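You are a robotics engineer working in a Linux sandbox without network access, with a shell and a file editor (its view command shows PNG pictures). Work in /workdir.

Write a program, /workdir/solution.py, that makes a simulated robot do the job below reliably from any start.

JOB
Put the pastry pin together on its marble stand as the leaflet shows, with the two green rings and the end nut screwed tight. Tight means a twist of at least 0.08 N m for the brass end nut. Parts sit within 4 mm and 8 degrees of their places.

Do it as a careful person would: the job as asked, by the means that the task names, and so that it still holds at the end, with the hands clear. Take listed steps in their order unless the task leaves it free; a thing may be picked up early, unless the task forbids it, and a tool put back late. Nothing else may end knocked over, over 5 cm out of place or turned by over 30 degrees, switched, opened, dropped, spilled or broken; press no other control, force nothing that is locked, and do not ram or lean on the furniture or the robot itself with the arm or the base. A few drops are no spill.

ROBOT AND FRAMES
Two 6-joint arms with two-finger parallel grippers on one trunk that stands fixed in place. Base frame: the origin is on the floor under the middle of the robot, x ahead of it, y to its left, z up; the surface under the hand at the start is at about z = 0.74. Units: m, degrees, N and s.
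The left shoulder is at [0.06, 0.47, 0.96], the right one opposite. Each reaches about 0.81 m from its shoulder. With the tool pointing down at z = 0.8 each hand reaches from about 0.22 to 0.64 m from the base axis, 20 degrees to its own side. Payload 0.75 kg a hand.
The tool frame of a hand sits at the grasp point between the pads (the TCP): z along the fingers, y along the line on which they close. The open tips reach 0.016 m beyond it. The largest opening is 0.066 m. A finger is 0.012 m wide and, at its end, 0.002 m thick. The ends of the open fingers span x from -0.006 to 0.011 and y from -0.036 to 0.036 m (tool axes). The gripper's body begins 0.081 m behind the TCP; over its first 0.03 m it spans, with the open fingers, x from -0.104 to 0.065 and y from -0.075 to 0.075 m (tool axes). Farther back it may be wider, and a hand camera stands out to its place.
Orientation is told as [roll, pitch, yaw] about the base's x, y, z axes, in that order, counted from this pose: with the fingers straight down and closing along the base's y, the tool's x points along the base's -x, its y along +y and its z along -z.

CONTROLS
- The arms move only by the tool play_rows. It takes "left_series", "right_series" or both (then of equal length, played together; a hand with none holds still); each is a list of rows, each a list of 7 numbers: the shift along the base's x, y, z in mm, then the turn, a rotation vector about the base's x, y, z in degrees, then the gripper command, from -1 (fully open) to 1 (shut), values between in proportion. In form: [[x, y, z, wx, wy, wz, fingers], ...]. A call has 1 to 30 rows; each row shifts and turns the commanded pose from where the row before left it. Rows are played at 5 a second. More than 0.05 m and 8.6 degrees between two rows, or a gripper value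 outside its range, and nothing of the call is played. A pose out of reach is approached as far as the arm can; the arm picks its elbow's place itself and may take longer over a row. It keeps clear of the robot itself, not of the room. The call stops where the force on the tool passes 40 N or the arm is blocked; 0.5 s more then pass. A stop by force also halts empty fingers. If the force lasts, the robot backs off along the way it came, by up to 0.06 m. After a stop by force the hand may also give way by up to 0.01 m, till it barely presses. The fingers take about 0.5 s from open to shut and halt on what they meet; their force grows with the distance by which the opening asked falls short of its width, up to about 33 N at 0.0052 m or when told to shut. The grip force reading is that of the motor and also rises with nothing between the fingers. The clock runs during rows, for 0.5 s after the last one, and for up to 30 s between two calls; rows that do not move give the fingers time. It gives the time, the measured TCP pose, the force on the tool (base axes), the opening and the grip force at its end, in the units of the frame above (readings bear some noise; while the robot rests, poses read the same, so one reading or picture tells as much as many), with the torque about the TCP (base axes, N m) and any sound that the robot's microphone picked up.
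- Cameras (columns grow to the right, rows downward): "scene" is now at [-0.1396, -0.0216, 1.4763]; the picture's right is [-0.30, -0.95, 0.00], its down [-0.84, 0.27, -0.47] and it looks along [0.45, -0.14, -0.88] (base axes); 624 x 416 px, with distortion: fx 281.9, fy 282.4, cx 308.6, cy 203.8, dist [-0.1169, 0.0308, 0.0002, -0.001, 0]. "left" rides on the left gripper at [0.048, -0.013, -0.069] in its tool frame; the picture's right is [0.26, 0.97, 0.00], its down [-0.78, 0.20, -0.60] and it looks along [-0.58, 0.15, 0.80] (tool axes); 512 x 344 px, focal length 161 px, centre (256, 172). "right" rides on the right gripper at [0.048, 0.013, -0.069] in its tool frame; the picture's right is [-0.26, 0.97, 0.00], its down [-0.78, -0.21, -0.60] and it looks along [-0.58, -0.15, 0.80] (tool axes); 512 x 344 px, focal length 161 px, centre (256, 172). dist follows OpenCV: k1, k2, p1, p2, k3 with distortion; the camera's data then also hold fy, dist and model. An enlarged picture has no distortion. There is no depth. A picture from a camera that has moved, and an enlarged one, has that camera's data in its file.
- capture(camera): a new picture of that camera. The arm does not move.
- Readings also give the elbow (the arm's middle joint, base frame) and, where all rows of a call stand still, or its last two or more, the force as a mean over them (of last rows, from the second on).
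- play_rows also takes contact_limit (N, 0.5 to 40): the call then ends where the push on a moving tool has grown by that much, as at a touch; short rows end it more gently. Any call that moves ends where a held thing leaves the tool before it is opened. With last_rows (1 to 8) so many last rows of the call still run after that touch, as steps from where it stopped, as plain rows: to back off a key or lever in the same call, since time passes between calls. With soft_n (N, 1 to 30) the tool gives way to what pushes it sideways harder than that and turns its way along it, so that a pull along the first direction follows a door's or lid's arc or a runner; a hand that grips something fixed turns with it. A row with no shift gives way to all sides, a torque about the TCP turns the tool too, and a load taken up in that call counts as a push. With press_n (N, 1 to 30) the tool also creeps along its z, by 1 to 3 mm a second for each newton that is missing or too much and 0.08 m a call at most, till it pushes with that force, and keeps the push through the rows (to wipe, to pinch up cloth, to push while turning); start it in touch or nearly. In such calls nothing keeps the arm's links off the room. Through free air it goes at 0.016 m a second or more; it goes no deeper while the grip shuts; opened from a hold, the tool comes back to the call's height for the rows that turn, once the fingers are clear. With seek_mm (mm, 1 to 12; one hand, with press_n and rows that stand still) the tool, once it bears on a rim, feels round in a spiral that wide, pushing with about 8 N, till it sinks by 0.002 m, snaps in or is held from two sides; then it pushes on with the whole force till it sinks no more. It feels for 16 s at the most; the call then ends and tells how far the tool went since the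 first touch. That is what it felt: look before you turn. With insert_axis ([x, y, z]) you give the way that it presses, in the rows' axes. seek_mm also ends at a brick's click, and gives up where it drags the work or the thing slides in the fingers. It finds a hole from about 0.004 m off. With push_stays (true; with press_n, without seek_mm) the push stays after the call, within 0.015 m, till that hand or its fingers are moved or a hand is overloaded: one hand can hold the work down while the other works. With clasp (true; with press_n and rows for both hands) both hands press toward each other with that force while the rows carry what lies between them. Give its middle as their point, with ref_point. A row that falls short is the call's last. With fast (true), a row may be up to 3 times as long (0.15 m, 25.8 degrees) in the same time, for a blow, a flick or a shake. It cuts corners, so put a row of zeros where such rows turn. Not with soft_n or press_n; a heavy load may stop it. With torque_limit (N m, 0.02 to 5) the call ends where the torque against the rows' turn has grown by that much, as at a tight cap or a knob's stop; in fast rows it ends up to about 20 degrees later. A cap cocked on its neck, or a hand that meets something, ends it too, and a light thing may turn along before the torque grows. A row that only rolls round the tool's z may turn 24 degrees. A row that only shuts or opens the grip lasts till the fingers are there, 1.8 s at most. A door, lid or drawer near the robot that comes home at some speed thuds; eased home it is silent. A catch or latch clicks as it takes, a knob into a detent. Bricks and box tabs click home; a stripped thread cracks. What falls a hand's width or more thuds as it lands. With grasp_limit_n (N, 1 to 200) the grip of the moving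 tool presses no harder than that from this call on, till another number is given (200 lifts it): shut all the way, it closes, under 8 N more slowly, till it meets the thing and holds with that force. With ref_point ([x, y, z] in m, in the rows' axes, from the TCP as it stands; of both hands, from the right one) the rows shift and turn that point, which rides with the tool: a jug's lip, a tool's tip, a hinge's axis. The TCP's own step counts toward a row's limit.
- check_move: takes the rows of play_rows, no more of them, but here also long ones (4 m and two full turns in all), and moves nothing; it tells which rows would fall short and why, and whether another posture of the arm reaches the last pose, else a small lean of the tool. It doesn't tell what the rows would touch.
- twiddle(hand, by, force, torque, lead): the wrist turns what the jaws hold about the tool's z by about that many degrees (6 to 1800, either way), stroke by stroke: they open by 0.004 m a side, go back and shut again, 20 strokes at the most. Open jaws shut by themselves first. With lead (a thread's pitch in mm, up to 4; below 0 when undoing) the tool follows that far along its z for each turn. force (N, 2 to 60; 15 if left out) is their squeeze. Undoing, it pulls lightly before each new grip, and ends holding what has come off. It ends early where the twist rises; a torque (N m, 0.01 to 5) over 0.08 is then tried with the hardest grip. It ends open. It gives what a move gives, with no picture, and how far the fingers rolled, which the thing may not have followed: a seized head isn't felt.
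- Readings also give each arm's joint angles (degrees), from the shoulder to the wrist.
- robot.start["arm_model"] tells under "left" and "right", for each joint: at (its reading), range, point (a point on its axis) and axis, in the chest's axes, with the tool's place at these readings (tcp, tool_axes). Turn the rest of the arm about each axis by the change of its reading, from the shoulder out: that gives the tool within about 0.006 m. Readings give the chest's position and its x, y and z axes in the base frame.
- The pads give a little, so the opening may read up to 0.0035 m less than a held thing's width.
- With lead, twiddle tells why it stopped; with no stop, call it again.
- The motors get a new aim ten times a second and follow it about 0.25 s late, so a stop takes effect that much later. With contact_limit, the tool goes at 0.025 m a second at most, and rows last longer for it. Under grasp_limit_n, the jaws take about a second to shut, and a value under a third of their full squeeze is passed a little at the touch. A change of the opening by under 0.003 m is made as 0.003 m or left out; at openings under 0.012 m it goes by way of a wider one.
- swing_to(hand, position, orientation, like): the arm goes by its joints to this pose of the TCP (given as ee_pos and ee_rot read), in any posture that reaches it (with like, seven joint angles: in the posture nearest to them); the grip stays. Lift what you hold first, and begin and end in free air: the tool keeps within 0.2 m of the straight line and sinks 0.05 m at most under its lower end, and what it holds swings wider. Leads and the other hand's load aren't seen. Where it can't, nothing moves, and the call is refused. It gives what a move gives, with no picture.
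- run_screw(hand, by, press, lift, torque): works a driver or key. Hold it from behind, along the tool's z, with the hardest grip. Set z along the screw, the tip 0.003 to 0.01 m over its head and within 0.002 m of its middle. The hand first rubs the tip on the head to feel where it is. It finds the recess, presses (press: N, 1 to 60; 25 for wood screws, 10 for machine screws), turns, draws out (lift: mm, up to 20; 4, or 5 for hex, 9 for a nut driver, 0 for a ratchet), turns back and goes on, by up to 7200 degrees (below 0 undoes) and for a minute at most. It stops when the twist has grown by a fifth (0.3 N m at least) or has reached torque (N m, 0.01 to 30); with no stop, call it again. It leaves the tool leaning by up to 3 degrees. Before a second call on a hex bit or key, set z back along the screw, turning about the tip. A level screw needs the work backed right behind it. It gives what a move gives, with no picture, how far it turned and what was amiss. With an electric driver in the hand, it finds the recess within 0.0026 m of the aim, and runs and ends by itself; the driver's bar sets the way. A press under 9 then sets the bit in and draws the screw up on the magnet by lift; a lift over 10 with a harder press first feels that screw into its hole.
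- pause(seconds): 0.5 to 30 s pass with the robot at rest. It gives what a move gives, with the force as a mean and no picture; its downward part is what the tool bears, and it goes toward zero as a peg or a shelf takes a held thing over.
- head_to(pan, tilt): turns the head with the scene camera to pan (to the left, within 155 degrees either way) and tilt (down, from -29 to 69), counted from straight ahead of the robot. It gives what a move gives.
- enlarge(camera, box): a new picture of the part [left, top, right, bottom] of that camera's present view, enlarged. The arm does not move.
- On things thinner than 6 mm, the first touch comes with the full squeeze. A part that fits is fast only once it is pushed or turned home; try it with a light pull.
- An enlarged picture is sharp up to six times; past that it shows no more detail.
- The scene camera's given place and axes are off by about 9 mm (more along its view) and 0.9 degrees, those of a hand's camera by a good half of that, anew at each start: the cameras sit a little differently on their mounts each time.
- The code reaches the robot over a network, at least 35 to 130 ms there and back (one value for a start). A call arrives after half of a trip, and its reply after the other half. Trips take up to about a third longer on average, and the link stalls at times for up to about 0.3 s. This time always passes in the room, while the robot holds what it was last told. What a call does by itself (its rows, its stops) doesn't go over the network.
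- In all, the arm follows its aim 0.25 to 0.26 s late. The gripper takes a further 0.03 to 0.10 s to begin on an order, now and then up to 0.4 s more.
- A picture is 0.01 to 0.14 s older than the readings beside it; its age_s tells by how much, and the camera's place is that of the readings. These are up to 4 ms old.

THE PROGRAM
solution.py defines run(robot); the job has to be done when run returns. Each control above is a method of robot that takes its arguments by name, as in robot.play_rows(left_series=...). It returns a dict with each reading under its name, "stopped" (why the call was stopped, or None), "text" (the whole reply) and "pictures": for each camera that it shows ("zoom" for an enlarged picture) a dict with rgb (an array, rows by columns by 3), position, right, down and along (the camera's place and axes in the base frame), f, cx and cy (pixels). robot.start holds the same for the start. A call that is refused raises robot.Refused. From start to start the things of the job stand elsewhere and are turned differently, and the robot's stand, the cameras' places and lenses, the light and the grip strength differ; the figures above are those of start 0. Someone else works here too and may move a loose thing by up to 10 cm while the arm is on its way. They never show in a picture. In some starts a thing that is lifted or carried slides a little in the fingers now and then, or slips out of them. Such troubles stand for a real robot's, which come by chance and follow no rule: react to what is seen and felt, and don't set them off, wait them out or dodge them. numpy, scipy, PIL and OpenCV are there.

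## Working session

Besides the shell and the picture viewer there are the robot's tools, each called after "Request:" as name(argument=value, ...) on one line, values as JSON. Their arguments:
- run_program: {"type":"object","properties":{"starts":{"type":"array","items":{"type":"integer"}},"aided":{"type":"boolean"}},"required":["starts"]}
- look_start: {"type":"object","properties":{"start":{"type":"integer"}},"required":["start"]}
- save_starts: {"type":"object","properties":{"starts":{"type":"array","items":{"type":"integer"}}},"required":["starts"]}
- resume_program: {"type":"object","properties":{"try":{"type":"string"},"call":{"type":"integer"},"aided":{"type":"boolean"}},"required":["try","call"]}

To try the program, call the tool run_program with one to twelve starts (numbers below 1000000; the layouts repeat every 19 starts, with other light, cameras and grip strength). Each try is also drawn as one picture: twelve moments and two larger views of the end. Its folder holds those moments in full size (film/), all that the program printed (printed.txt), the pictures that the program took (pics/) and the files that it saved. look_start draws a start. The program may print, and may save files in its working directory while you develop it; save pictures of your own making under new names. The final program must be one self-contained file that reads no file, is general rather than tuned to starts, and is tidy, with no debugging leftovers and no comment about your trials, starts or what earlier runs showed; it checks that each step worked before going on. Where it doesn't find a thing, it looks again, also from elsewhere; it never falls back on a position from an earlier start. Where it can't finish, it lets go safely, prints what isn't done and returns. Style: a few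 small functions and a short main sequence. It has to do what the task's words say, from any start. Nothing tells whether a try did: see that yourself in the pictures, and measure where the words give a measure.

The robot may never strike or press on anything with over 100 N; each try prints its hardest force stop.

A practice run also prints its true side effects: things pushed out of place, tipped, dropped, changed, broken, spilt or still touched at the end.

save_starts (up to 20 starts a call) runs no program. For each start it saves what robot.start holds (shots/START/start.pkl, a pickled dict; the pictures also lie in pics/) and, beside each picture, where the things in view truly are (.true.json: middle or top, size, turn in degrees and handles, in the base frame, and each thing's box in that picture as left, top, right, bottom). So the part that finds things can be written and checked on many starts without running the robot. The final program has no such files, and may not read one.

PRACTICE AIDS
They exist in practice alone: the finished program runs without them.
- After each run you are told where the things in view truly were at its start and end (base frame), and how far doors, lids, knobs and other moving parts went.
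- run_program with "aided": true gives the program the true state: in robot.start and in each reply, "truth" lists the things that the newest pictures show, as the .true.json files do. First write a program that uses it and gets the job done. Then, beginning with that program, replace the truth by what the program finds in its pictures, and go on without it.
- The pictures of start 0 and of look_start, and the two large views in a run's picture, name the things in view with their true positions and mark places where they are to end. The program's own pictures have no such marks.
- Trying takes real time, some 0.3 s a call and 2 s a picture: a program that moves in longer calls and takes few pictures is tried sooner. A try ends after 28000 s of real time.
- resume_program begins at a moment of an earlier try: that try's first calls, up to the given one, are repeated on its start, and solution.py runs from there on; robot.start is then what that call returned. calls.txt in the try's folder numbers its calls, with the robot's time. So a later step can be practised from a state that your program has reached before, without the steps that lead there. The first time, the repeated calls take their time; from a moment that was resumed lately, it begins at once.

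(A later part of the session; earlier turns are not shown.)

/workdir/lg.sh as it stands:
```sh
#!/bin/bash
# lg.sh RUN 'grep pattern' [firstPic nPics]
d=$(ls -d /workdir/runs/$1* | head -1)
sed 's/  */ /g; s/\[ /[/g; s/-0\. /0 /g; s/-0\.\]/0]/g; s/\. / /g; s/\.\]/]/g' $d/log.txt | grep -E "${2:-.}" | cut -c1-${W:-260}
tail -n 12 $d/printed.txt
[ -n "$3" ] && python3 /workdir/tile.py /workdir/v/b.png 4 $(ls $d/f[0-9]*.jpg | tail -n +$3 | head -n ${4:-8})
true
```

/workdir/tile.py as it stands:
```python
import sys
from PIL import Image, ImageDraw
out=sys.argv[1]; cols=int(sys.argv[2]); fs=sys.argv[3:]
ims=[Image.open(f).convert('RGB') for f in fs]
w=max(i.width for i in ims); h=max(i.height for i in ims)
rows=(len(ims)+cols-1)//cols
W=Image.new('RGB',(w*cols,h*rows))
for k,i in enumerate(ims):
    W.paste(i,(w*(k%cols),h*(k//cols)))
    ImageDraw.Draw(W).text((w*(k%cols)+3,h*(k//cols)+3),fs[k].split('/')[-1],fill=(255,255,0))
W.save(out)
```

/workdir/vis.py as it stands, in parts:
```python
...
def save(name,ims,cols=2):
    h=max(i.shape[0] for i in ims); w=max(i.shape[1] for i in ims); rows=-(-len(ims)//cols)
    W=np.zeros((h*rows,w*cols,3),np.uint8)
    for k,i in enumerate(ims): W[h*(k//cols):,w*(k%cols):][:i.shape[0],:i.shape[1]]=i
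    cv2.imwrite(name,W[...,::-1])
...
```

Request:
run_program(starts=[108,111,206,207,208,209,210,211,212,213], aided=true)

```text
start 108: the program ran to its end; ended at 1205 s after 626 calls; force stops 0; side effects: none; picture: runs/055_start108/film.png
truly, at the start (base frame, m): marble pin stand middle [0.568, -0.005, 0.762], turned 99.0 degrees; pin barrel middle [0.466, 0.035, 0.781], turned -179.0 degrees; green gauge ring middle [0.542, 0.11, 0.744], turned 89.0 degrees; green gauge ring middle [0.486, -0.217, 0.744], turned -167.0 degrees; handled axle middle [0.399, -0.017, 0.766], turned 87.0 degrees; loose pin handle middle [0.452, 0.235, 0.775], turned -152.0 degrees; brass end nut middle [0.362, 0.23, 0.749], turned 49.0 degrees; notched rest middle [0.437, -0.016, 0.754], turned -89.0 degrees; tamarind ball middle [0.49, 0.367, 0.755], turned -97.0 degrees; orange gauge ring middle [0.575, 0.265, 0.744], turned -90.0 degrees; coconut tart middle [0.49, 0.443, 0.751], turned -97.0 degrees; coconut tart middle [0.575, 0.367, 0.751], turned -90.0 degrees; orange gauge ring middle [0.575, -0.195, 0.744], turned -90.0 degrees; coconut drop middle [0.575, 0.443, 0.754], turned -90.0 degrees
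truly, at the end (base frame, m): marble pin stand middle [0.57, -0.005, 0.762], turned 98.0 degrees; pin barrel middle [0.57, -0.005, 0.79], turned -171.0 degrees; green gauge ring middle [0.558, 0.078, 0.789], turned -172.0 degrees; green gauge ring middle [0.581, -0.089, 0.789], turned -172.0 degrees; handled axle middle [0.569, -0.001, 0.789], turned 134.0 degrees; loose pin handle middle [0.553, 0.119, 0.788], turned -172.0 degrees; brass end nut middle [0.547, 0.163, 0.789], turned 8.0 degrees; short divider middle [0.402, 0.625, 0.759], turned -90.0 degrees; coconut tart middle [0.49, 0.443, 0.751], turned -97.0 degrees; short divider middle [0.431, 0.625, 0.759], turned -90.0 degrees; tamarind ball middle [0.49, 0.367, 0.755], turned -97.0 degrees; short divider middle [0.46, 0.625, 0.759], turned -90.0 degrees; divider rack middle [0.46, 0.625, 0.747], turned -90.0 degrees; long divider middle [0.489, 0.625, 0.759], turned -90.0 degrees; long divider middle [0.518, 0.625, 0.759], turned -90.0 degrees; coconut drop middle [0.575, 0.443, 0.754], turned -90.0 degrees
While trying to fit the left ring: the green ring is not where it was.
While trying to fit the loose handle: dropped on purpose.
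The pin is together; the nut took a twist of 0.16 N m.

start 111: the program ran to its end; ended at 957 s after 479 calls; force stops 0; side effects: pin handle on the floor; picture: runs/055_start111/film.png
truly, at the start (base frame, m): marble pin stand middle [0.51, 0.004, 0.762], turned -92.0 degrees; pin barrel middle [0.422, -0.028, 0.781], turned -179.0 degrees; green gauge ring middle [0.526, -0.207, 0.744], turned -86.0 degrees; green gauge ring middle [0.359, -0.321, 0.744], turned -109.0 degrees; handled axle middle [0.355, -0.079, 0.766], turned 87.0 degrees; loose pin handle middle [0.448, 0.202, 0.775], turned -141.0 degrees; brass end nut middle [0.389, 0.168, 0.749], turned -24.0 degrees; notched rest middle [0.393, -0.079, 0.754], turned -89.0 degrees; orange gauge ring middle [0.525, -0.295, 0.744], turned -90.0 degrees; tamarind ball middle [0.44, 0.267, 0.755], turned -97.0 degrees; orange gauge ring middle [0.525, 0.165, 0.744], turned -90.0 degrees; coconut tart middle [0.525, 0.267, 0.751], turned -90.0 degrees; coconut tart middle [0.44, 0.343, 0.751], turned -97.0 degrees; pastry pin leaflet middle [0.679, -0.075, 0.873], turned -90.0 degrees; coconut drop middle [0.525, 0.343, 0.754], turned -90.0 degrees; pink coconut square middle [0.61, 0.267, 0.754], turned -83.0 degrees
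truly, at the end (base frame, m): marble pin stand middle [0.511, 0.004, 0.762], turned -93.0 degrees; pin barrel middle [0.511, 0.004, 0.79], turned -3.0 degrees; green gauge ring middle [0.508, -0.081, 0.789], turned 177.0 degrees; green gauge ring middle [0.515, 0.089, 0.789], turned -2.0 degrees; handled axle middle [0.512, 0.009, 0.789], turned 178.0 degrees; loose pin handle middle [0.451, 0.259, 0.016], turned 59.0 degrees; brass end nut middle [0.389, 0.168, 0.749], turned -24.0 degrees; short divider middle [0.352, 0.525, 0.759], turned -90.0 degrees; short divider middle [0.381, 0.525, 0.759], turned -90.0 degrees; short divider middle [0.41, 0.525, 0.759], turned -90.0 degrees; long divider middle [0.439, 0.525, 0.759], turned -90.0 degrees; divider rack middle [0.41, 0.525, 0.747], turned -90.0 degrees; long divider middle [0.468, 0.525, 0.759], turned -90.0 degrees; coconut tart middle [0.44, 0.344, 0.751], turned -97.0 degrees; tamarind ball middle [0.437, 0.265, 0.755], turned -98.0 degrees; coconut drop middle [0.525, 0.343, 0.754], turned -90.0 degrees
While trying to fit the loose handle: dropped on purpose.
While trying to move the loose handle aside: the loose handle is not where it was.
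While trying to move the loose handle aside: the loose handle is not where it was.
While trying to move the loose handle aside: the loose handle is not where it was.
While trying to move the loose handle aside: the loose handle is not where it was.
While trying to move the loose handle aside: the loose handle is not where it was.
While trying to move the loose handle aside: the loose handle is not where it was.
While trying to move the loose handle aside: the loose handle is not where it was.
While trying to move the loose handle aside: the loose handle is not where it was.
While trying to move the loose handle aside: the loose handle is not where it was.
While trying to move the loose handle aside: the loose handle is not where it was.
While trying to move the loose handle aside: the loose handle is not where it was.
Not done: move the loose handle aside, and the steps after it.

start 206: the program ran to its end; ended at 1074 s after 521 calls; force stops 0; side effects: none; picture: runs/055_start206/film.png
truly, at the start (base frame, m): marble pin stand middle [0.51, 0.004, 0.762], turned -92.0 degrees; pin barrel middle [0.422, -0.028, 0.781], turned -179.0 degrees; green gauge ring middle [0.526, -0.207, 0.744], turned -86.0 degrees; green gauge ring middle [0.359, -0.321, 0.744], turned -109.0 degrees; handled axle middle [0.355, -0.079, 0.766], turned 87.0 degrees; loose pin handle middle [0.449, 0.202, 0.775], turned -141.0 degrees; brass end nut middle [0.389, 0.168, 0.749], turned -24.0 degrees; orange gauge ring middle [0.525, -0.295, 0.744], turned -90.0 degrees; notched rest middle [0.393, -0.079, 0.754], turned -89.0 degrees; tamarind ball middle [0.44, 0.267, 0.755], turned -97.0 degrees; orange gauge ring middle [0.525, 0.165, 0.744], turned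 -90.0 degrees; pastry pin leaflet middle [0.679, -0.075, 0.873], turned -90.0 degrees; coconut tart middle [0.525, 0.267, 0.751], turned -90.0 degrees; coconut tart middle [0.44, 0.343, 0.751], turned -97.0 degrees; coconut drop middle [0.525, 0.343, 0.754], turned -90.0 degrees; pink coconut square middle [0.61, 0.267, 0.754], turned -83.0 degrees
truly, at the end (base frame, m): marble pin stand middle [0.511, 0.003, 0.762], turned -92.0 degrees; pin barrel middle [0.511, 0.004, 0.79], turned -2.0 degrees; green gauge ring middle [0.509, -0.081, 0.789], turned 178.0 degrees; green gauge ring middle [0.514, 0.088, 0.789], turned 178.0 degrees; handled axle middle [0.511, 0.009, 0.789], turned -2.0 degrees; loose pin handle middle [0.514, 0.13, 0.788], turned 178.0 degrees; brass end nut middle [0.516, 0.174, 0.789], turned 178.0 degrees; short divider middle [0.352, 0.525, 0.759], turned -90.0 degrees; short divider middle [0.381, 0.525, 0.759], turned -90.0 degrees; short divider middle [0.41, 0.525, 0.759], turned -90.0 degrees; long divider middle [0.439, 0.525, 0.759], turned -90.0 degrees; divider rack middle [0.41, 0.525, 0.747], turned -90.0 degrees; long divider middle [0.468, 0.525, 0.759], turned -90.0 degrees; coconut tart middle [0.44, 0.343, 0.751], turned -97.0 degrees; tamarind ball middle [0.44, 0.267, 0.755], turned -97.0 degrees; coconut drop middle [0.525, 0.343, 0.754], turned -90.0 degrees
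The pin is together; the nut took a twist of 0.28 N m.

start 207: the program ran to its end; ended at 1125 s after 566 calls; force stops 0; side effects: none; picture: runs/055_start207/film.png
truly, at the start (base frame, m): marble pin stand middle [0.519, 0.092, 0.762], turned -95.0 degrees; pin barrel middle [0.416, 0.021, 0.781], turned -179.0 degrees; green gauge ring middle [0.523, -0.095, 0.744], turned -128.0 degrees; green gauge ring middle [0.438, -0.27, 0.744], turned -138.0 degrees; handled axle middle [0.349, -0.03, 0.766], turned 87.0 degrees; loose pin handle middle [0.381, 0.221, 0.775], turned -34.0 degrees; brass end nut middle [0.46, 0.223, 0.749], turned -48.0 degrees; tamarind ball middle [0.44, 0.317, 0.755], turned -97.0 degrees; orange gauge ring middle [0.525, 0.215, 0.744], turned -90.0 degrees; notched rest middle [0.387, -0.03, 0.754], turned -89.0 degrees; coconut tart middle [0.525, 0.317, 0.751], turned -90.0 degrees; coconut tart middle [0.44, 0.393, 0.751], turned -97.0 degrees; coconut drop middle [0.525, 0.393, 0.754], turned -90.0 degrees; pink coconut square middle [0.61, 0.317, 0.754], turned -83.0 degrees; pink coconut square middle [0.61, 0.393, 0.754], turned -83.0 degrees; pastry pin leaflet middle [0.696, -0.011, 0.873], turned -86.0 degrees
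truly, at the end (base frame, m): marble pin stand middle [0.52, 0.092, 0.762], turned -95.0 degrees; pin barrel middle [0.52, 0.094, 0.79], turned 175.0 degrees; green gauge ring middle [0.513, 0.01, 0.789], turned 175.0 degrees; green gauge ring middle [0.527, 0.178, 0.789], turned 175.0 degrees; handled axle middle [0.521, 0.099, 0.789], turned 175.0 degrees; loose pin handle middle [0.531, 0.22, 0.788], turned -5.0 degrees; brass end nut middle [0.534, 0.263, 0.789], turned -5.0 degrees; short divider middle [0.352, 0.575, 0.759], turned -90.0 degrees; short divider middle [0.381, 0.575, 0.759], turned -90.0 degrees; short divider middle [0.41, 0.575, 0.759], turned -90.0 degrees; coconut tart middle [0.44, 0.393, 0.751], turned -97.0 degrees; long divider middle [0.439, 0.575, 0.759], turned -90.0 degrees; divider rack middle [0.41, 0.575, 0.747], turned -90.0 degrees; long divider middle [0.468, 0.575, 0.759], turned -90.0 degrees; tamarind ball middle [0.44, 0.317, 0.755], turned -97.0 degrees; coconut drop middle [0.525, 0.393, 0.754], turned -90.0 degrees
The pin is together; the nut took a twist of 0.25 N m.

start 208: the program ran to its end; ended at 1012 s after 509 calls; force stops 0; side effects: none; picture: runs/055_start208/film.png
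truly, at the start (base frame, m): marble pin stand middle [0.478, -0.02, 0.762], turned -90.0 degrees; pin barrel middle [0.386, 0.055, 0.781], turned -175.0 degrees; green gauge ring middle [0.404, -0.159, 0.744], turned -73.0 degrees; green gauge ring middle [0.382, -0.263, 0.744], turned -18.0 degrees; handled axle middle [0.322, -0.001, 0.766], turned 91.0 degrees; loose pin handle middle [0.386, 0.252, 0.775], turned 41.0 degrees; brass end nut middle [0.298, 0.225, 0.749], turned -38.0 degrees; notched rest middle [0.36, 0.002, 0.754], turned -85.0 degrees; orange gauge ring middle [0.475, 0.215, 0.744], turned -90.0 degrees; orange gauge ring middle [0.475, -0.245, 0.744], turned -90.0 degrees; tamarind ball middle [0.39, 0.317, 0.755], turned -97.0 degrees; coconut tart middle [0.475, 0.317, 0.751], turned -90.0 degrees; coconut tart middle [0.39, 0.393, 0.751], turned -97.0 degrees; pastry pin leaflet middle [0.653, -0.051, 0.873], turned -97.0 degrees; pink coconut square middle [0.56, 0.317, 0.754], turned -83.0 degrees; coconut drop middle [0.475, 0.393, 0.754], turned -90.0 degrees
truly, at the end (base frame, m): marble pin stand middle [0.478, -0.02, 0.762], turned -90.0 degrees; pin barrel middle [0.478, -0.02, 0.79], turned 0.0 degrees; green gauge ring middle [0.478, 0.065, 0.789], turned -180.0 degrees; green gauge ring middle [0.478, -0.104, 0.789], turned 0.0 degrees; handled axle middle [0.478, -0.016, 0.789], turned 0.0 degrees; loose pin handle middle [0.477, 0.105, 0.788], turned -180.0 degrees; brass end nut middle [0.477, 0.15, 0.789], turned -180.0 degrees; short divider middle [0.302, 0.575, 0.759], turned -90.0 degrees; short divider middle [0.331, 0.575, 0.759], turned -90.0 degrees; short divider middle [0.36, 0.575, 0.759], turned -90.0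 degrees; coconut tart middle [0.39, 0.393, 0.751], turned -97.0 degrees; long divider middle [0.389, 0.575, 0.759], turned -90.0 degrees; divider rack middle [0.36, 0.575, 0.747], turned -90.0 degrees; long divider middle [0.418, 0.575, 0.759], turned -90.0 degrees; tamarind ball middle [0.39, 0.317, 0.755], turned -97.0 degrees; coconut drop middle [0.475, 0.393, 0.754], turned -90.0 degrees
The pin is together; the nut took a twist of 0.17 N m.

start 209: the program ran to its end; ended at 1041 s after 497 calls; force stops 0; side effects: none; picture: runs/055_start209/film.png
truly, at the start (base frame, m): marble pin stand middle [0.475, -0.059, 0.762], turned -92.0 degrees; pin barrel middle [0.396, 0.02, 0.781], turned 179.0 degrees; green gauge ring middle [0.411, -0.173, 0.744], turned -97.0 degrees; green gauge ring middle [0.318, -0.255, 0.744], turned 119.0 degrees; handled axle middle [0.327, -0.029, 0.766], turned 85.0 degrees; loose pin handle middle [0.383, 0.217, 0.775], turned -93.0 degrees; brass end nut middle [0.322, 0.279, 0.749], turned 49.0 degrees; orange gauge ring middle [0.475, -0.245, 0.744], turned -90.0 degrees; notched rest middle [0.365, -0.03, 0.754], turned -91.0 degrees; orange gauge ring middle [0.475, 0.215, 0.744], turned -90.0 degrees; tamarind ball middle [0.39, 0.317, 0.755], turned -97.0 degrees; pastry pin leaflet middle [0.654, 0.035, 0.873], turned -97.0 degrees; coconut tart middle [0.475, 0.317, 0.751], turned -90.0 degrees
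truly, at the end (base frame, m): marble pin stand middle [0.475, -0.06, 0.762], turned -92.0 degrees; pin barrel middle [0.475, -0.06, 0.79], turned 178.0 degrees; green gauge ring middle [0.478, 0.025, 0.789], turned 178.0 degrees; green gauge ring middle [0.472, -0.144, 0.789], turned -2.0 degrees; handled axle middle [0.475, -0.055, 0.789], turned -2.0 degrees; loose pin handle middle [0.479, 0.066, 0.788], turned -2.0 degrees; brass end nut middle [0.481, 0.11, 0.789], turned -2.0 degrees; short divider middle [0.302, 0.575, 0.759], turned -90.0 degrees; short divider middle [0.331, 0.575, 0.759], turned -90.0 degrees; short divider middle [0.36, 0.575, 0.759], turned -90.0 degrees; long divider middle [0.389, 0.575, 0.759], turned -90.0 degrees; coconut tart middle [0.39, 0.393, 0.751], turned -97.0 degrees; divider rack middle [0.36, 0.575, 0.747], turned -90.0 degrees; long divider middle [0.418, 0.575, 0.759], turned -90.0 degrees; tamarind ball middle [0.39, 0.317, 0.755], turned -97.0 degrees; coconut drop middle [0.475, 0.393, 0.754], turned -90.0 degrees
The pin is together; the nut took a twist of 0.18 N m.

start 210: the program ran to its end; ended at 1095 s after 528 calls; force stops 0; side effects: none; picture: runs/055_start210/film.png
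truly, at the start (base frame, m): marble pin stand middle [0.528, -0.07, 0.762], turned -90.0 degrees; pin barrel middle [0.431, -0.032, 0.781], turned 175.0 degrees; green gauge ring middle [0.463, -0.206, 0.744], turned -82.0 degrees; green gauge ring middle [0.376, -0.294, 0.744], turned 175.0 degrees; handled axle middle [0.359, -0.076, 0.766], turned 81.0 degrees; loose pin handle middle [0.38, 0.157, 0.775], turned -22.0 degrees; brass end nut middle [0.441, 0.168, 0.749], turned 117.0 degrees; orange gauge ring middle [0.525, -0.295, 0.744], turned -90.0 degrees; notched rest middle [0.397, -0.079, 0.754], turned -95.0 degrees; tamarind ball middle [0.44, 0.267, 0.755], turned -97.0 degrees; orange gauge ring middle [0.525, 0.165, 0.744], turned -90.0 degrees; coconut tart middle [0.525, 0.267, 0.751], turned -90.0 degrees; coconut tart middle [0.44, 0.343, 0.751], turned -97.0 degrees; pastry pin leaflet middle [0.692, -0.101, 0.873], turned -89.0 degrees; coconut drop middle [0.525, 0.343, 0.754], turned -90.0 degrees; pink coconut square middle [0.61, 0.267, 0.754], turned -83.0 degrees
truly, at the end (base frame, m): marble pin stand middle [0.53, -0.07, 0.762], turned -90.0 degrees; pin barrel middle [0.53, -0.071, 0.79], turned 0.0 degrees; green gauge ring middle [0.53, -0.156, 0.789], turned 0.0 degrees; green gauge ring middle [0.53, 0.013, 0.789], turned 180.0 degrees; handled axle middle [0.53, -0.067, 0.789], turned 0.0 degrees; loose pin handle middle [0.53, 0.054, 0.788], turned -180.0 degrees; brass end nut middle [0.53, 0.098, 0.789], turned -180.0 degrees; short divider middle [0.352, 0.525, 0.759], turned -90.0 degrees; short divider middle [0.381, 0.525, 0.759], turned -90.0 degrees; short divider middle [0.41, 0.525, 0.759], turned -90.0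 degrees; long divider middle [0.439, 0.525, 0.759], turned -90.0 degrees; divider rack middle [0.41, 0.525, 0.747], turned -90.0 degrees; long divider middle [0.468, 0.525, 0.759], turned -90.0 degrees; coconut tart middle [0.44, 0.343, 0.751], turned -97.0 degrees; tamarind ball middle [0.44, 0.267, 0.755], turned -97.0 degrees; coconut drop middle [0.525, 0.343, 0.754], turned -90.0 degrees
While trying to screw the nut tight: the end nut is not where it was.
The pin is together; the nut took a twist of 0.19 N m.

start 211: the program ran to its end; ended at 1118 s after 542 calls; force stops 0; side effects: none; picture: runs/055_start211/film.png
truly, at the start (base frame, m): marble pin stand middle [0.457, -0.104, 0.762], turned -94.0 degrees; pin barrel middle [0.375, -0.084, 0.781], turned 179.0 degrees; green gauge ring middle [0.46, -0.235, 0.744], turned 11.0 degrees; green gauge ring middle [0.309, -0.351, 0.744], turned 93.0 degrees; handled axle middle [0.305, -0.132, 0.766], turned 84.0 degrees; loose pin handle middle [0.385, 0.137, 0.775], turned 126.0 degrees; brass end nut middle [0.467, 0.003, 0.749], turned -133.0 degrees; orange gauge ring middle [0.475, 0.115, 0.744], turned -90.0 degrees; notched rest middle [0.343, -0.133, 0.754], turned -92.0 degrees; tamarind ball middle [0.39, 0.217, 0.755], turned -97.0 degrees; coconut tart middle [0.475, 0.217, 0.751], turned -90.0 degrees; orange gauge ring middle [0.475, -0.345, 0.744], turned -90.0 degrees; coconut tart middle [0.39, 0.293, 0.751], turned -97.0 degrees; pastry pin leaflet middle [0.623, -0.112, 0.873], turned -90.0 degrees; pink coconut square middle [0.56, 0.217, 0.754], turned -83.0 degrees; coconut drop middle [0.475, 0.293, 0.754], turned -90.0 degrees
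truly, at the end (base frame, m): marble pin stand middle [0.458, -0.104, 0.762], turned -94.0 degrees; pin barrel middle [0.458, -0.104, 0.79], turned -4.0 degrees; green gauge ring middle [0.452, -0.188, 0.789], turned 176.0 degrees; green gauge ring middle [0.463, -0.02, 0.789], turned -4.0 degrees; handled axle middle [0.458, -0.099, 0.789], turned -4.0 degrees; loose pin handle middle [0.466, 0.022, 0.788], turned 176.0 degrees; brass end nut middle [0.469, 0.066, 0.789], turned -4.0 degrees; short divider middle [0.302, 0.475, 0.759], turned -90.0 degrees; short divider middle [0.331, 0.475, 0.759], turned -90.0 degrees; short divider middle [0.36, 0.475, 0.759], turned -90.0 degrees; long divider middle [0.389, 0.475, 0.759], turned -90.0 degrees; divider rack middle [0.36, 0.475, 0.747], turned -90.0 degrees; long divider middle [0.418, 0.475, 0.759], turned -90.0 degrees; coconut tart middle [0.39, 0.293, 0.751], turned -97.0 degrees; pink coconut square middle [0.39, 0.657, 0.754], turned -97.0 degrees; orange gauge ring middle [0.475, -0.345, 0.744], turned -90.0 degrees
The pin is together; the nut took a twist of 0.17 N m.

start 212: the program ran to its end; ended at 1173 s after 569 calls; force stops 0; side effects: none; picture: runs/055_start212/film.png
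truly, at the start (base frame, m): marble pin stand middle [0.518, -0.02, 0.762], turned -82.0 degrees; pin barrel middle [0.412, -0.05, 0.781], turned -174.0 degrees; green gauge ring middle [0.495, -0.184, 0.744], turned -103.0 degrees; green gauge ring middle [0.413, -0.327, 0.744], turned -175.0 degrees; handled axle middle [0.35, -0.107, 0.766], turned 92.0 degrees; loose pin handle middle [0.411, 0.181, 0.775], turned 99.0 degrees; brass end nut middle [0.394, 0.128, 0.749], turned -16.0 degrees; notched rest middle [0.387, -0.103, 0.754], turned -84.0 degrees; tamarind ball middle [0.44, 0.267, 0.755], turned -97.0 degrees; orange gauge ring middle [0.525, 0.165, 0.744], turned -90.0 degrees; coconut tart middle [0.525, 0.267, 0.751], turned -90.0 degrees; coconut tart middle [0.44, 0.343, 0.751], turned -97.0 degrees; orange gauge ring middle [0.525, -0.295, 0.744], turned -90.0 degrees; coconut drop middle [0.525, 0.343, 0.754], turned -90.0 degrees; pink coconut square middle [0.61, 0.267, 0.754], turned -83.0 degrees; pink coconut square middle [0.61, 0.343, 0.754], turned -83.0 degrees
truly, at the end (base frame, m): marble pin stand middle [0.519, -0.02, 0.762], turned -80.0 degrees; pin barrel middle [0.519, -0.021, 0.79], turned 10.0 degrees; green gauge ring middle [0.534, -0.104, 0.789], turned 10.0 degrees; green gauge ring middle [0.505, 0.063, 0.789], turned 10.0 degrees; handled axle middle [0.518, -0.016, 0.789], turned 10.0 degrees; loose pin handle middle [0.497, 0.104, 0.788], turned 10.0 degrees; brass end nut middle [0.49, 0.147, 0.789], turned -170.0 degrees; short divider middle [0.352, 0.525, 0.759], turned -90.0 degrees; short divider middle [0.381, 0.525, 0.759], turned -90.0 degrees; short divider middle [0.41, 0.525, 0.759], turned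 -90.0 degrees; long divider middle [0.439, 0.525, 0.759], turned -90.0 degrees; divider rack middle [0.41, 0.525, 0.747], turned -90.0 degrees; long divider middle [0.468, 0.525, 0.759], turned -90.0 degrees; coconut tart middle [0.44, 0.343, 0.751], turned -97.0 degrees; tamarind ball middle [0.44, 0.267, 0.755], turned -97.0 degrees; coconut drop middle [0.525, 0.343, 0.754], turned -90.0 degrees
The pin is together; the nut took a twist of 0.25 N m.

start 213: the program ran to its end; ended at 1112 s after 530 calls; force stops 0; side effects: none; picture: runs/055_start213/film.png
truly, at the start (base frame, m): marble pin stand middle [0.528, -0.12, 0.762], turned -90.0 degrees; pin barrel middle [0.445, -0.04, 0.781], turned -179.0 degrees; green gauge ring middle [0.519, -0.259, 0.744], turned -95.0 degrees; green gauge ring middle [0.423, -0.333, 0.744], turned 150.0 degrees; handled axle middle [0.378, -0.091, 0.766], turned 87.0 degrees; loose pin handle middle [0.361, 0.119, 0.775], turned -73.0 degrees; brass end nut middle [0.384, 0.191, 0.749], turned 117.0 degrees; notched rest middle [0.416, -0.091, 0.754], turned -89.0 degrees; tamarind ball middle [0.44, 0.217, 0.755], turned -97.0 degrees; orange gauge ring middle [0.525, -0.345, 0.744], turned -90.0 degrees; orange gauge ring middle [0.525, 0.115, 0.744], turned -90.0 degrees; coconut tart middle [0.44, 0.293, 0.751], turned -97.0 degrees; coconut tart middle [0.525, 0.217, 0.751], turned -90.0 degrees; pastry pin leaflet middle [0.684, -0.068, 0.873], turned -91.0 degrees; coconut drop middle [0.525, 0.293, 0.754], turned -90.0 degrees
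truly, at the end (base frame, m): marble pin stand middle [0.527, -0.12, 0.762], turned -90.0 degrees; pin barrel middle [0.527, -0.122, 0.79], turned 0.0 degrees; green gauge ring middle [0.528, -0.206, 0.789], turned 0.0 degrees; green gauge ring middle [0.527, -0.037, 0.789], turned 0.0 degrees; handled axle middle [0.527, -0.116, 0.789], turned -180.0 degrees; loose pin handle middle [0.527, 0.005, 0.788], turned 0.0 degrees; brass end nut middle [0.527, 0.049, 0.789], turned -180.0 degrees; short divider middle [0.352, 0.475, 0.759], turned -90.0 degrees; short divider middle [0.381, 0.475, 0.759], turned -90.0 degrees; short divider middle [0.41, 0.475, 0.759], turned -90.0 degrees; long divider middle [0.439, 0.475, 0.759], turned -90.0 degrees; divider rack middle [0.41, 0.475, 0.747], turned -90.0 degrees; long divider middle [0.468, 0.475, 0.759], turned -90.0 degrees; coconut tart middle [0.44, 0.293, 0.751], turned -97.0 degrees; pink coconut square middle [0.44, 0.657, 0.754], turned -97.0 degrees; orange gauge ring middle [0.525, -0.345, 0.744], turned -90.0 degrees
While trying to fit the right ring: the green ring is not where it was.
The pin is together; the nut took a twist of 0.41 N m.
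```

```bash
cd /workdir && ./lg.sh 055_start111 'STEP|DROP' | head -40; python3 - <<'E'
from PIL import Image
im=Image.open('runs/055_start111/film.png'); im.thumbnail((1300,1300)); im.save('v/a.png')
E
```

```text
[13] STEP calibrate the left arm real 106s
[30] STEP calibrate the right arm real 141s
[47] STEP move the loose handle aside real 174s
[70] STEP lay the barrel on the stand real 211s
[100] STEP fit the left ring real 248s
[163] STEP fit the right ring real 386s
[208] STEP fit the axle real 474s
[274] STEP fit the loose handle real 608s
[292] STEP DROP loose handle [479 281 854]
[310] STEP move the loose handle aside real 687s
[326] STEP move the loose handle aside real 726s
[342] STEP move the loose handle aside real 767s
[358] STEP move the loose handle aside real 799s
[374] STEP move the loose handle aside real 832s
[390] STEP move the loose handle aside real 864s
[406] STEP move the loose handle aside real 898s
[422] STEP move the loose handle aside real 932s
[438] STEP move the loose handle aside real 967s
[454] STEP move the loose handle aside real 1001s
[470] STEP move the loose handle aside real 1034s
While trying to move the loose handle aside: the loose handle is not where it was.
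While trying to move the loose handle aside: the loose handle is not where it was.
While trying to move the loose handle aside: the loose handle is not where it was.
While trying to move the loose handle aside: the loose handle is not where it was.
While trying to move the loose handle aside: the loose handle is not where it was.
While trying to move the loose handle aside: the loose handle is not where it was.
While trying to move the loose handle aside: the loose handle is not where it was.
While trying to move the loose handle aside: the loose handle is not where it was.
While trying to move the loose handle aside: the loose handle is not where it was.
While trying to move the loose handle aside: the loose handle is not where it was.
While trying to move the loose handle aside: the loose handle is not where it was.
Not done: move the loose handle aside, and the steps after it.
```

View /workdir/v/a.png

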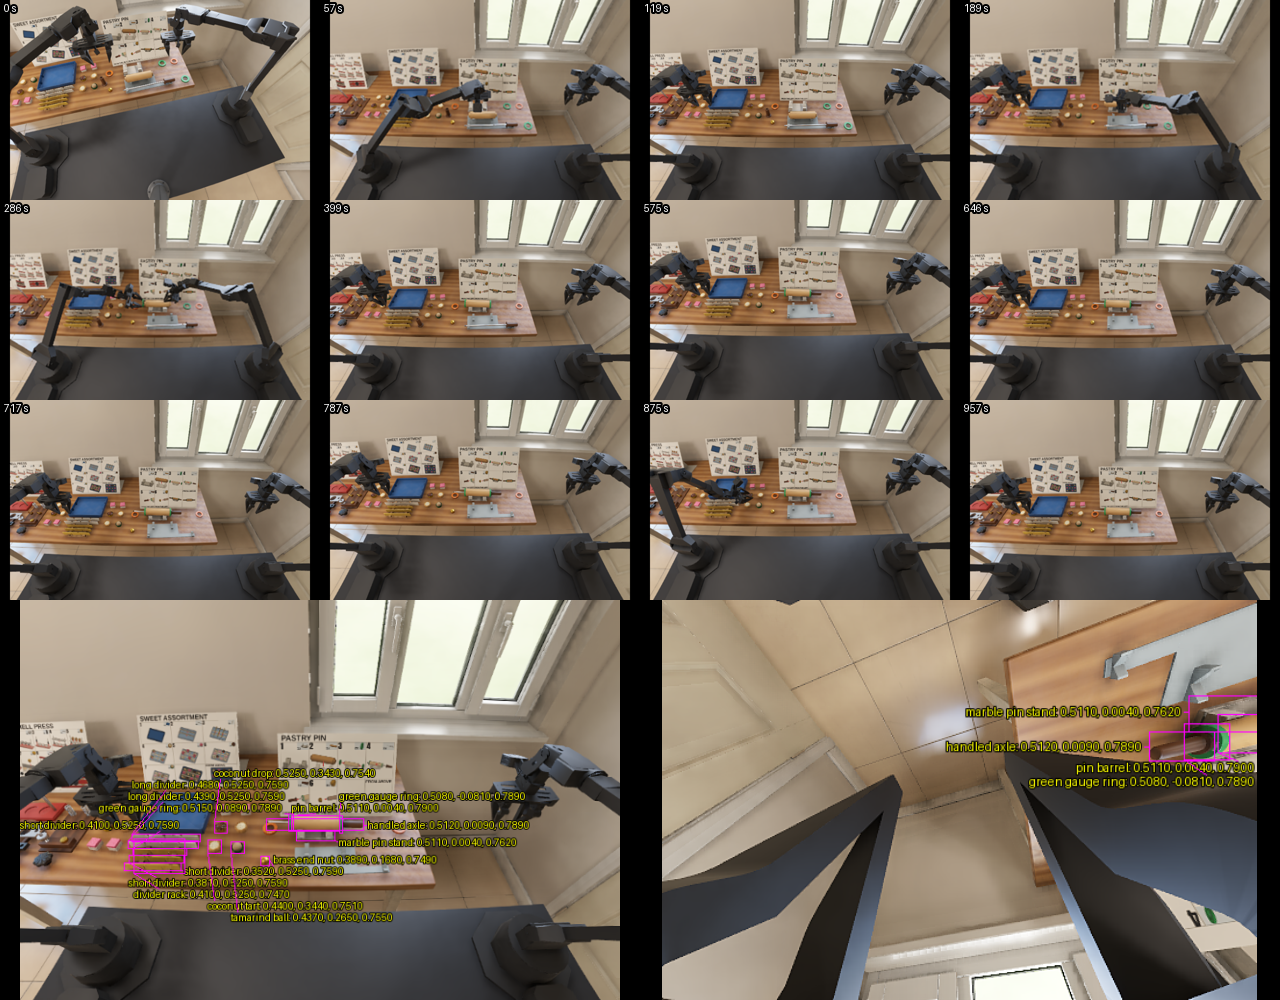

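```bash
cd /workdir && cp -r src src_v7 && cat src/a_geom.py src/b_arm.py
```

```text
"""Put the pastry pin together on its stand.

Lengths are in mm, angles in degrees, and poses are 4 x 4 matrices in the base frame.
Every part is found by fitting a model of its edges to the pictures.
"""
from contextlib import suppress
from functools import partial

import cv2
import numpy as np
from numpy.linalg import inv, norm
from scipy.linalg import block_diag
from scipy.spatial import ConvexHull, cKDTree
from scipy.spatial.transform import Rotation

TABLE = 740.0
DECK_FRONT, DECK_TOP = 205, 838


class Trouble(Exception):
    """A step could not be done."""


# ---------------------------------------------------------------- geometry

def unit(v):
    return v / np.maximum(norm(v, axis=-1, keepdims=True), 1e-12)


def pose(position, rotation=np.eye(3)):
    matrix = np.eye(4)
    matrix[:3, :3], matrix[:3, 3] = rotation, position
    return matrix


def shift(x=0, y=0, z=0):
    return pose([x, y, z])


def twist(six):
    return pose(six[:3], cv2.Rodrigues(np.radians(np.array(six[3:], float)))[0])


def turn(x=0, y=0, z=0):
    return twist([0, 0, 0, x, y, z])


def gap(start, end):
    """The shift and the rotation vector that take one pose to another."""
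    spin = Rotation.from_matrix(end[:3, :3] @ start[:3, :3].T)
    return np.r_[end[:3, 3] - start[:3, 3], spin.as_rotvec(degrees=True)]


def nudged(start, six):
    return pose(start[:3, 3] + six[:3], twist(six)[:3, :3] @ start[:3, :3])


def carry(matrix, points):
    return points @ matrix[:3, :3].T + matrix[:3, 3]


def grid(*axes):
    return np.stack(np.meshgrid(*axes), -1).reshape(-1, len(axes)).astype(float)


def spread(*sigmas):
    return np.diag(np.array(sigmas, float) ** 2)


def pivots(frame, angles):
    """The moves that turn things about the y of this frame."""
    return [frame @ turn(y=angle) @ inv(frame) for angle in angles]


def lying(height, heading):
    """The pose of a thing whose z is level and whose y points up."""
    return shift(z=TABLE + height) @ turn(z=heading + 90) @ turn(x=90)


# ---------------------------------------------------------------- shapes

class Lathe:
    """A body turned about z, given by the (z, radius) corners of its outside and its bore."""

    def __init__(self, outer, bore=()):
        self.outer, self.bore = np.array(outer, float), np.array(bore, float).reshape(-1, 2)
        self.corners = np.vstack([self.circle(z, r, 12)[0] for z, r in self.outer])
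        levels = np.arange(self.outer[0, 0], self.outer[-1, 0], 8)
        self.cloud = np.vstack([self.corners] + [self.circle(z, np.interp(z, *self.outer.T), 12)[0] for z in levels])

    @staticmethod
    def circle(z, radius, count):
        angle = np.arange(count) * 2 * np.pi / count
        c, s = np.cos(angle), np.sin(angle)
        return np.c_[c * radius, s * radius, 0 * c + z], np.c_[-s, c, 0 * c]

    def edges(self, eye):
        """Points on the rims and on the outline as seen from eye, with their directions."""
        found = [self.circle(z, r, int(16 + 1.5 * r)) for z, r in np.vstack([self.outer, self.bore]) if r]
        for (z0, r0), (z1, r1) in zip(self.outer, self.outer[1:]):
            if r0 == r1 and z1 - z0 > 3:
                z = np.linspace(z0, z1, int(6 + (z1 - z0) / 5))[1:-1]
                for sign in (1, -1):
                    angle = np.arctan2(eye[1], eye[0]) + sign * np.arccos(r0 / max(r0, norm(eye[:2])))
                    found.append((grid([r0 * np.cos(angle)], [r0 * np.sin(angle)], z), grid([0], [0], 0 * z + 1)))
        return [np.vstack(column) for column in zip(*found)]

    def hides(self, eye, points):
        """Which points lie behind the body; each ray is sampled where it crosses the bounding cylinder."""
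        rays = eye - points + 1e-6
        square = (rays[:, :2] ** 2).sum(1)
        middle = -(points * rays)[:, :2].sum(1) / square
        half = np.sqrt((middle ** 2 + (self.outer[:, 1].max() ** 2 - (points[:, :2] ** 2).sum(1)) / square).clip(0))
        low, high = np.sort((self.outer[[0, -1], 0] - points[:, 2:]) / rays[:, 2:]).T
        first, last = np.maximum(middle - half, low).clip(0, 1), np.minimum(middle + half, high).clip(0, 1)
        steps = first[:, None] + (last - first)[:, None] * np.linspace(0.1, 1, 30) ** 2
        along = points[:, None] + rays[:, None] * steps[..., None]
        radius, z = norm(along[..., :2], axis=2), along[..., 2]
        inside = (z > self.outer[0, 0] + 0.1) & (z < self.outer[-1, 0] - 0.1)
        inside &= radius < np.interp(z, *self.outer.T) - 0.1
        if len(self.bore):
            inside &= radius > np.interp(z, *self.bore.T) + 0.1
        return inside.any(1)


class Solid:
    """A body made of convex pieces, with the straight edges by which it is known."""

    def __init__(self, pieces, lines=(), cloud=None):
        self.pieces = [np.array(piece, float) for piece in pieces]
        self.corners = np.vstack(self.pieces)
        self.planes = [np.unique(ConvexHull(piece).equations.round(6), axis=0) for piece in self.pieces]
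        self.points = self.directions = np.zeros((0, 3))
        for a, b in np.array(lines, float):
            steps = np.linspace(0, 1, int(min(6 + norm(b - a) / 4, 40)))[1:-1, None]
            self.points = np.vstack([self.points, a + steps * (b - a)])
            self.directions = np.vstack([self.directions, 0 * steps + unit(b - a)])
        self.cloud = self.points if cloud is None else cloud

    def edges(self, eye):
        return self.points, self.directions

    def hides(self, eye, points):
        hidden = np.zeros(len(points), bool)
        for planes in self.planes:
            height = points @ planes[:, :3].T + planes[:, 3] + 0.1
            rate = (eye - points) @ planes[:, :3].T + 1e-9
            enter = np.where(rate < 0, -height / rate, 0).max(1)
            leave = np.where(rate > 0, -height / rate, 1).min(1)
            hidden |= np.maximum(enter, 0) < np.minimum(leave, 1)
        return hidden

    def distances(self, points):
        """How near the points come to each piece."""
        return np.array([(points @ p[:, :3].T + p[:, 3]).max(1).min(initial=99) for p in self.planes])


def stand_shape():
    pieces, lines = [grid([-36, 36], [0, 12.7], [-65, 65])], []
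    rim = [(36, 65), (36, -65), (-36, -65), (-36, 65), (36, 65)]
    lines += [((a, y, b), (c, y, d)) for y in (2.9, 12.7) for (a, b), (c, d) in zip(rim, rim[1:])]
    vee = [(-32, 12.7), (-32, 43.2), (-27.2, 43.2), (0, 16), (27.2, 43.2), (32, 43.2), (32, 12.7)]
    for ends in ((36, 60), (-36, -60)):
        pieces += [[(x, y, z) for x, y in half + [(0, 12.7)] for z in ends] for half in (vee[:4], vee[3:])]
        lines += [((*a, z), (*b, z)) for z in ends for a, b in zip(vee, vee[1:])]
        lines += [((*a, ends[0]), (*a, ends[1])) for a in vee[1:-1]]
    return Solid(pieces, lines)


def finger_shape(opening):
    marks = np.array([[9.0, 0.12, 15.84], [-0.8, 0, 15.41], [3.0, 1.58, -2.51], [-21.6, 4.96, -50],
                      [20.2, 3.62, -38], [13.1, 3.46, -45], [-12.6, 5.12, -52], [8.7, 0.79, 17],
                      [20.6, 21.87, -38]])
    body = np.vstack([grid([-0.8, 9], [0.3, 2], [15.5]), grid([-21, 24], [5.3, 24], [-48]),
                      grid([36], [6, 24], [-55]), grid([-20, 30], [7, 25], [-81])])
    pieces, lines = [], []
    for mirror in ([1, 1, 1], [1, -1, 1]):
        pieces.append((body + [0, opening / 2, 0]) * mirror)
        lines += list(((marks + [0, opening / 2, 0]) * mirror)[[[0, 1], [1, 3], [0, 4], [2, 5], [2, 6], [7, 8]]])
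    return Solid(pieces, lines)


def leaflet_shape():
    """A card with a printed frame; it leans back by 30 degrees from its lower edge."""
    lean, lines = turn(z=30), []
    for y, z in ((2, 210), (2, -210), (9.5, 202), (9.5, -202)):
        lines += [((0, y, 0), (0, y, z)), ((0, y, z), (0, 70, z))]
    face = grid([0], np.arange(2, 307, 16), np.arange(-210, 211, 15))
    return Solid([carry(lean, grid([0, -4], [2, 306], [-210, 210]))], carry(lean, np.array(lines)), carry(lean, face))


STAND, LEAFLET = stand_shape(), leaflet_shape()
SPIGOT = [(79, 23.9), (80, 23), (80.01, 15), (88.5, 15), (90, 13.5)]
BARREL = Lathe([(-z, r) for z, r in SPIGOT[::-1]] + SPIGOT, [(-90, 8), (-84, 4.4), (84, 4.4), (90, 8)])
RING = Lathe([(-4.5, 28), (4.5, 28)], [(-4.5, 16.7), (-3.2, 15.4), (3.2, 15.4), (4.5, 16.7)])
KNOB = [(0, 19), (5, 19), (5.01, 12.5), (67.7, 12.5), (70, 11)]
HANDLE = Lathe(KNOB, [(0, 7.3), (5, 4.5), (70, 4.5)])
AXLE = Lathe([(-260, 3), (-259, 4), (-0.01, 4)] + KNOB)
AXLE_END = Lathe([(-28, 4), (-0.01, 4)] + KNOB)
NUT = Lathe([(0, 13.1), (10.2, 13.1), (14.2, 10.9), (18, 0)], [(0, 5.5), (1.2, 4.3), (12, 4.3), (12.1, 0)])
BULK = Solid([grid([-28, 24], [-75, 75], [-110, -81]), grid([40, 66], [-24, 24], [-90, -65]),
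              grid([-104, -58], [-23, 23], [-130, -90]), grid([-25, 25], [-30, 30], [-230, -110])])


# ---------------------------------------------------------------- the arms

UPPER_ARM, FOREARM, HAND = np.array([59.55, 0, 300]), 300, 199.7
LOWEST = np.array([-170, -99, 16, -170, 12, -170])
HIGHEST = np.array([170, 66, 173, 170, 121, 170])
SAG, FRICTION = np.array([[0, -1.0, -0.47, 0, -0.08, 0], [0.27, 0.66, 0.44, 0.1, 0.1, 0.18]])
AIM_NOISE = np.array([0.12, 0.12, 0.17, 0.25, 0.16, 0.28])
LOCAL_ERROR = (0.7, 0.7, 0.7, 0.2, 0.2, 0.2)
ARM_ERROR = spread(*[2] * 6, 15, 15, 8, *LOCAL_ERROR)
CAMERA_MOUNT = {'right': [47.8, 12.65, -69.7, -25.67, -33.38, 100.8],
                'left': [47.8, -12.65, -69.7, -31.14, -23.99, 72.44]}


def smooth(path, most):
    """Whether all postures of the path exist, and no joint turns by more than this from one to the next."""
    return all(q is not None for q in path) and abs(np.diff(path, axis=0)).max() < most


class Arm:
    """An arm that makes up for the errors of its readings and for the friction in its joints.

    `error` holds what the pictures tell about the readings: six joint offsets, a shift of
    the shoulder, and a small twist of the tool that is good near the last picture only.
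    `lead` holds, for each joint, how far its aim must lie ahead: for sag and for friction.
    """

    def __init__(self, robot, name, pair):
        self.robot, self.name, self.pair, self.side = robot, name, pair, 1 if name == 'left' else -1
        pair.append(self)
        chest = pose(np.array(robot.start['chest position']) * 1000, np.array(robot.start['chest axes']).T)
        self.shoulder = chest @ pose(np.array(robot.start['arm_model'][name]['point'][1]) * 1000)
        self.signs = np.array([-self.side, 1, 1, -self.side, 1, -self.side])
        self.home = np.array([0, -20, 118, 0, 80, 0.0])
        self.error, self.doubt = np.zeros(15), ARM_ERROR
        self.lead = np.c_[SAG, FRICTION]
        self.lead_doubt = np.array([np.diag([0.25, w / 5]) ** 2 for w in FRICTION])
        self.command, self.load, self.grip, self.way_back = -1, None, None, None
        self.calibrated = self.aim_known = False
        self.read(robot.start)
        self.sent, self.seen_from = self.forward(self.joints), self.joints
        self.camera = Thing(name, place=twist(CAMERA_MOUNT[name]), on=self)

    def forward(self, q):
        upper = turn(z=q[0]) @ turn(y=q[1])
        wrist = upper @ pose(UPPER_ARM) @ turn(y=q[2]) @ shift(z=FOREARM)
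        return self.shoulder @ wrist @ turn(z=q[3]) @ turn(y=q[4]) @ turn(z=q[5]) @ shift(z=HAND)

    def tool_at(self, q):
        return pose(self.error[6:9]) @ self.forward(q + self.error[:6]) @ twist(self.error[9:])

    @property
    def pose(self):
        return self.tool_at(self.joints)

    def solve(self, target):
        """The joint readings at which the tool truly has this pose; None if out of reach."""
        wrist = inv(self.shoulder) @ pose(-self.error[6:9]) @ target @ inv(twist(self.error[9:])) @ shift(z=-HAND)
        (x, y, z), upper = wrist[:3, 3], norm(UPPER_ARM)
        cosine = (x * x + y * y + z * z - upper ** 2 - FOREARM ** 2) / (2 * upper * FOREARM)
        if abs(cosine) >= 1:
            return None
        bend, kink = np.arccos(cosine), np.arctan2(UPPER_ARM[0], UPPER_ARM[2])
        lean = np.arctan2(np.hypot(x, y), z) - np.arctan2(FOREARM * np.sin(bend), upper + FOREARM * cosine)
        q = np.degrees([np.arctan2(y, x), lean - kink, bend + kink])
        m = turn(y=-q[1] - q[2]) @ turn(z=-q[0]) @ wrist
        rest = np.arctan2([m[1, 2], np.hypot(m[0, 2], m[1, 2]), m[2, 1]], [m[0, 2], m[2, 2], -m[2, 0]])
        q = np.r_[q, np.degrees(rest)] - self.error[:6]
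        return q if (q > LOWEST).all() and (q < HIGHEST).all() else None

    def read(self, reply):
        """Take in a reply; the tool's position is read more finely than the joints and refines them."""
        q = np.delete(reply[self.name + '_joint angles'], 2) * self.signs
        tool = self.forward(q)
        slope = np.array([self.forward(q + d)[:3, 3] - tool[:3, 3] for d in np.eye(6) * 0.01]).T * 100
        miss = np.array(reply[self.name + '_ee_pos']) * 1000 - tool[:3, 3]
        self.joints = q + slope.T @ np.linalg.solve(slope @ slope.T + np.eye(3), miss)
        self.opening = reply[self.name + '_gripper_width'] * 1000
        self.reply = reply

    def order(self, control, **arguments):
        """Work one of the robot's controls; its reply tells about both arms."""
        reply = getattr(self.robot, control)(**arguments)
        for arm in self.pair:
            arm.read(reply)
        return reply

    def play(self, aims, **options):
        """Send the joints through these aims."""
        for first in range(0, len(aims), 30):
            rows, sent = [], self.sent
            for aim in aims[first:first + 30]:
                step = gap(sent, self.forward(aim))
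                step = np.r_[step[:3].round(1), step[3:].round(2)]
                sent = nudged(sent, step)
                rows.append([*map(float, step), self.command])
            reply = self.order('play_rows', **{self.name + '_series': rows}, **options)
            self.sent = sent
            if reply['stopped'] or 'out of reach' in reply['text']:
                self.sent, self.aim_known = self.forward(self.joints), False
                raise Trouble(f'the {self.name} arm was stopped: {reply["stopped"] or "out of reach"}')

    def follow(self, path, learn=True):
        """Move along a path of joint readings, each joint's aim leading it by its friction."""
        sag, friction = self.lead.T
        ways, way = [], np.zeros(6)
        for step in np.diff([self.joints, *path], axis=0):
            way = np.where(abs(step) > 0.02, np.sign(step), way)
            ways.append(way)
        aims = [q + sag + friction * w for q, w in zip([self.joints, *path], [ways[0], *ways])]
        moved = norm(path[-1] - self.joints)
        self.play([*aims[len(path) == 1:], aims[-1], aims[-1]])
        if learn and self.aim_known:
            self.learn_lead(aims[-1] - self.joints, way, moved)

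    def learn_lead(self, needed, way, moved):
        for j, doubt in enumerate(self.lead_doubt):
            doubt += np.diag([min(0.02 + 0.006 * moved, 0.3), min(0.005 + 0.001 * moved, 0.03)]) ** 2
            if way[j]:
                row = np.array([1, way[j]])
                gain = doubt @ row / (row @ doubt @ row + AIM_NOISE[j] ** 2)
                self.lead[j] += gain * (needed[j] - row @ self.lead[j])
                doubt -= np.outer(gain, row @ doubt)
        self.lead[:, 1] = self.lead[:, 1].clip(0.3 * FRICTION, 2.5 * FRICTION)

    def relax(self):
        """Aim at the middle of the joints' friction, so that the arm does not creep while it waits."""
        self.play([self.joints + self.lead[:, 0]])

    def line(self, target, stride=10, learn=True):
        """Move the tool straight to the target, about stride mm in a row."""
        start = self.pose
        whole = gap(start, target)
        count = max(1, int(norm(whole[:3]) / stride), int(norm(whole[3:]) / 3))
        path = [self.solve(nudged(start, whole * (k + 1) / count)) for k in range(count)]
        if not smooth([self.joints, *path], 45):
            raise Trouble(f'the {self.name} arm cannot reach along its way')
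        self.follow(path, learn)

    def settle(self, target, within=1.0, stride=10, learn=True):
        """Go to the target and correct until the tool is there or rests on something; returns by how much it misses."""
        stuck = 0
        for _ in range(8):
            before = self.pose
            self.line(target, stride, learn and not stuck)
            miss = gap(self.pose, target)
            stuck += norm(gap(before, self.pose)[:3]) < 0.45
            if stuck > 1 or norm(miss[:3]) < within and norm(miss[3:]) < within * 0.6:
                break
        return norm(miss[:3])

    def drag(self, way, stride=2):
        """Shift the tool against friction: what it falls short by is added to the aim."""
        start, extra = self.pose, 1.5
        for _ in range(4):
            self.line(pose(way + unit(way) * extra) @ start, stride, learn=False)
            short = (way - gap(start, self.pose)[:3]) @ unit(way)
            extra += min(short, 3)
            if short < 0.8:
                break
        self.relax()

    def sweep(self, stops):
        """The path through these postures; the tool's point goes straight wherever the joints can follow."""
        path = [self.joints]
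        for stop in stops:
            way = stop - path[-1]
            pace = max(norm(gap(self.forward(q), self.forward(q + way / 20)) / ([28] * 3 + [6] * 3))
                       for q in np.linspace(path[-1], stop, 8))
            even = np.linspace(path[-1], stop, int(pace * 20) + 2)
            points = np.linspace(self.tool_at(path[-1])[:3, 3], self.tool_at(stop)[:3, 3], len(even))
            straight = [self.solve(pose(point, self.tool_at(q)[:3, :3])) for point, q in zip(points, even)]
            path += list(straight if smooth(straight, 12) else even)[1:]
        return path[1:]

    def swing_home(self):
        """Swing to the home posture; this also tells the program where the robot's aim lies."""
        tool = self.forward(self.home)
        angles = Rotation.from_matrix((tool @ turn(y=180))[:3, :3]).as_euler('xyz', degrees=True)
        self.order('swing_to', hand=self.name, position=(tool[:3, 3] / 1000).tolist(), orientation=angles.tolist(),
                   like=np.insert(self.home * self.signs, 2, 0).tolist())
        self.sent, self.aim_known = tool, True

    def set_fingers(self, opening, **options):
        self.command = float(np.clip(1 - opening / 33, -1, 1))
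        self.order('play_rows', **{self.name + '_series': [[0] * 6 + [self.command]] * 3}, **options)

    def holds(self):
        return self.command == 1 and -5 < self.opening - self.grip.width < 2.5

    def fingers(self):
        return Thing('fingers', finger_shape(self.opening), on=self)

    def burden(self):
        """The room that the load takes up, in the tool's frame."""
        return Solid([carry(inv(self.pose) @ self.load.pose, self.load.shape.corners)])

    def hand(self):
        return [self.fingers(), Thing('hand', BULK, on=self)]

    def view(self, points, screens=(), zoom=2.2):
        """A picture of these points from the hand's camera."""
        kept = np.exp(-norm(self.joints - self.seen_from) / 60)
        fade = np.r_[np.ones(9), np.full(6, kept)]
        self.error, self.seen_from = self.error * fade, self.joints
        self.doubt = self.doubt * np.outer(fade, fade) + (1.02 - kept ** 2) * spread(*[0] * 9, *LOCAL_ERROR)
        lens = self.robot.start['pictures'][self.name]
        picture = enlarged(self.robot, self.name, lens, carry(inv(self.camera.pose), points), zoom)
        return View(self.camera, picture, [self.fingers(), *screens])
```

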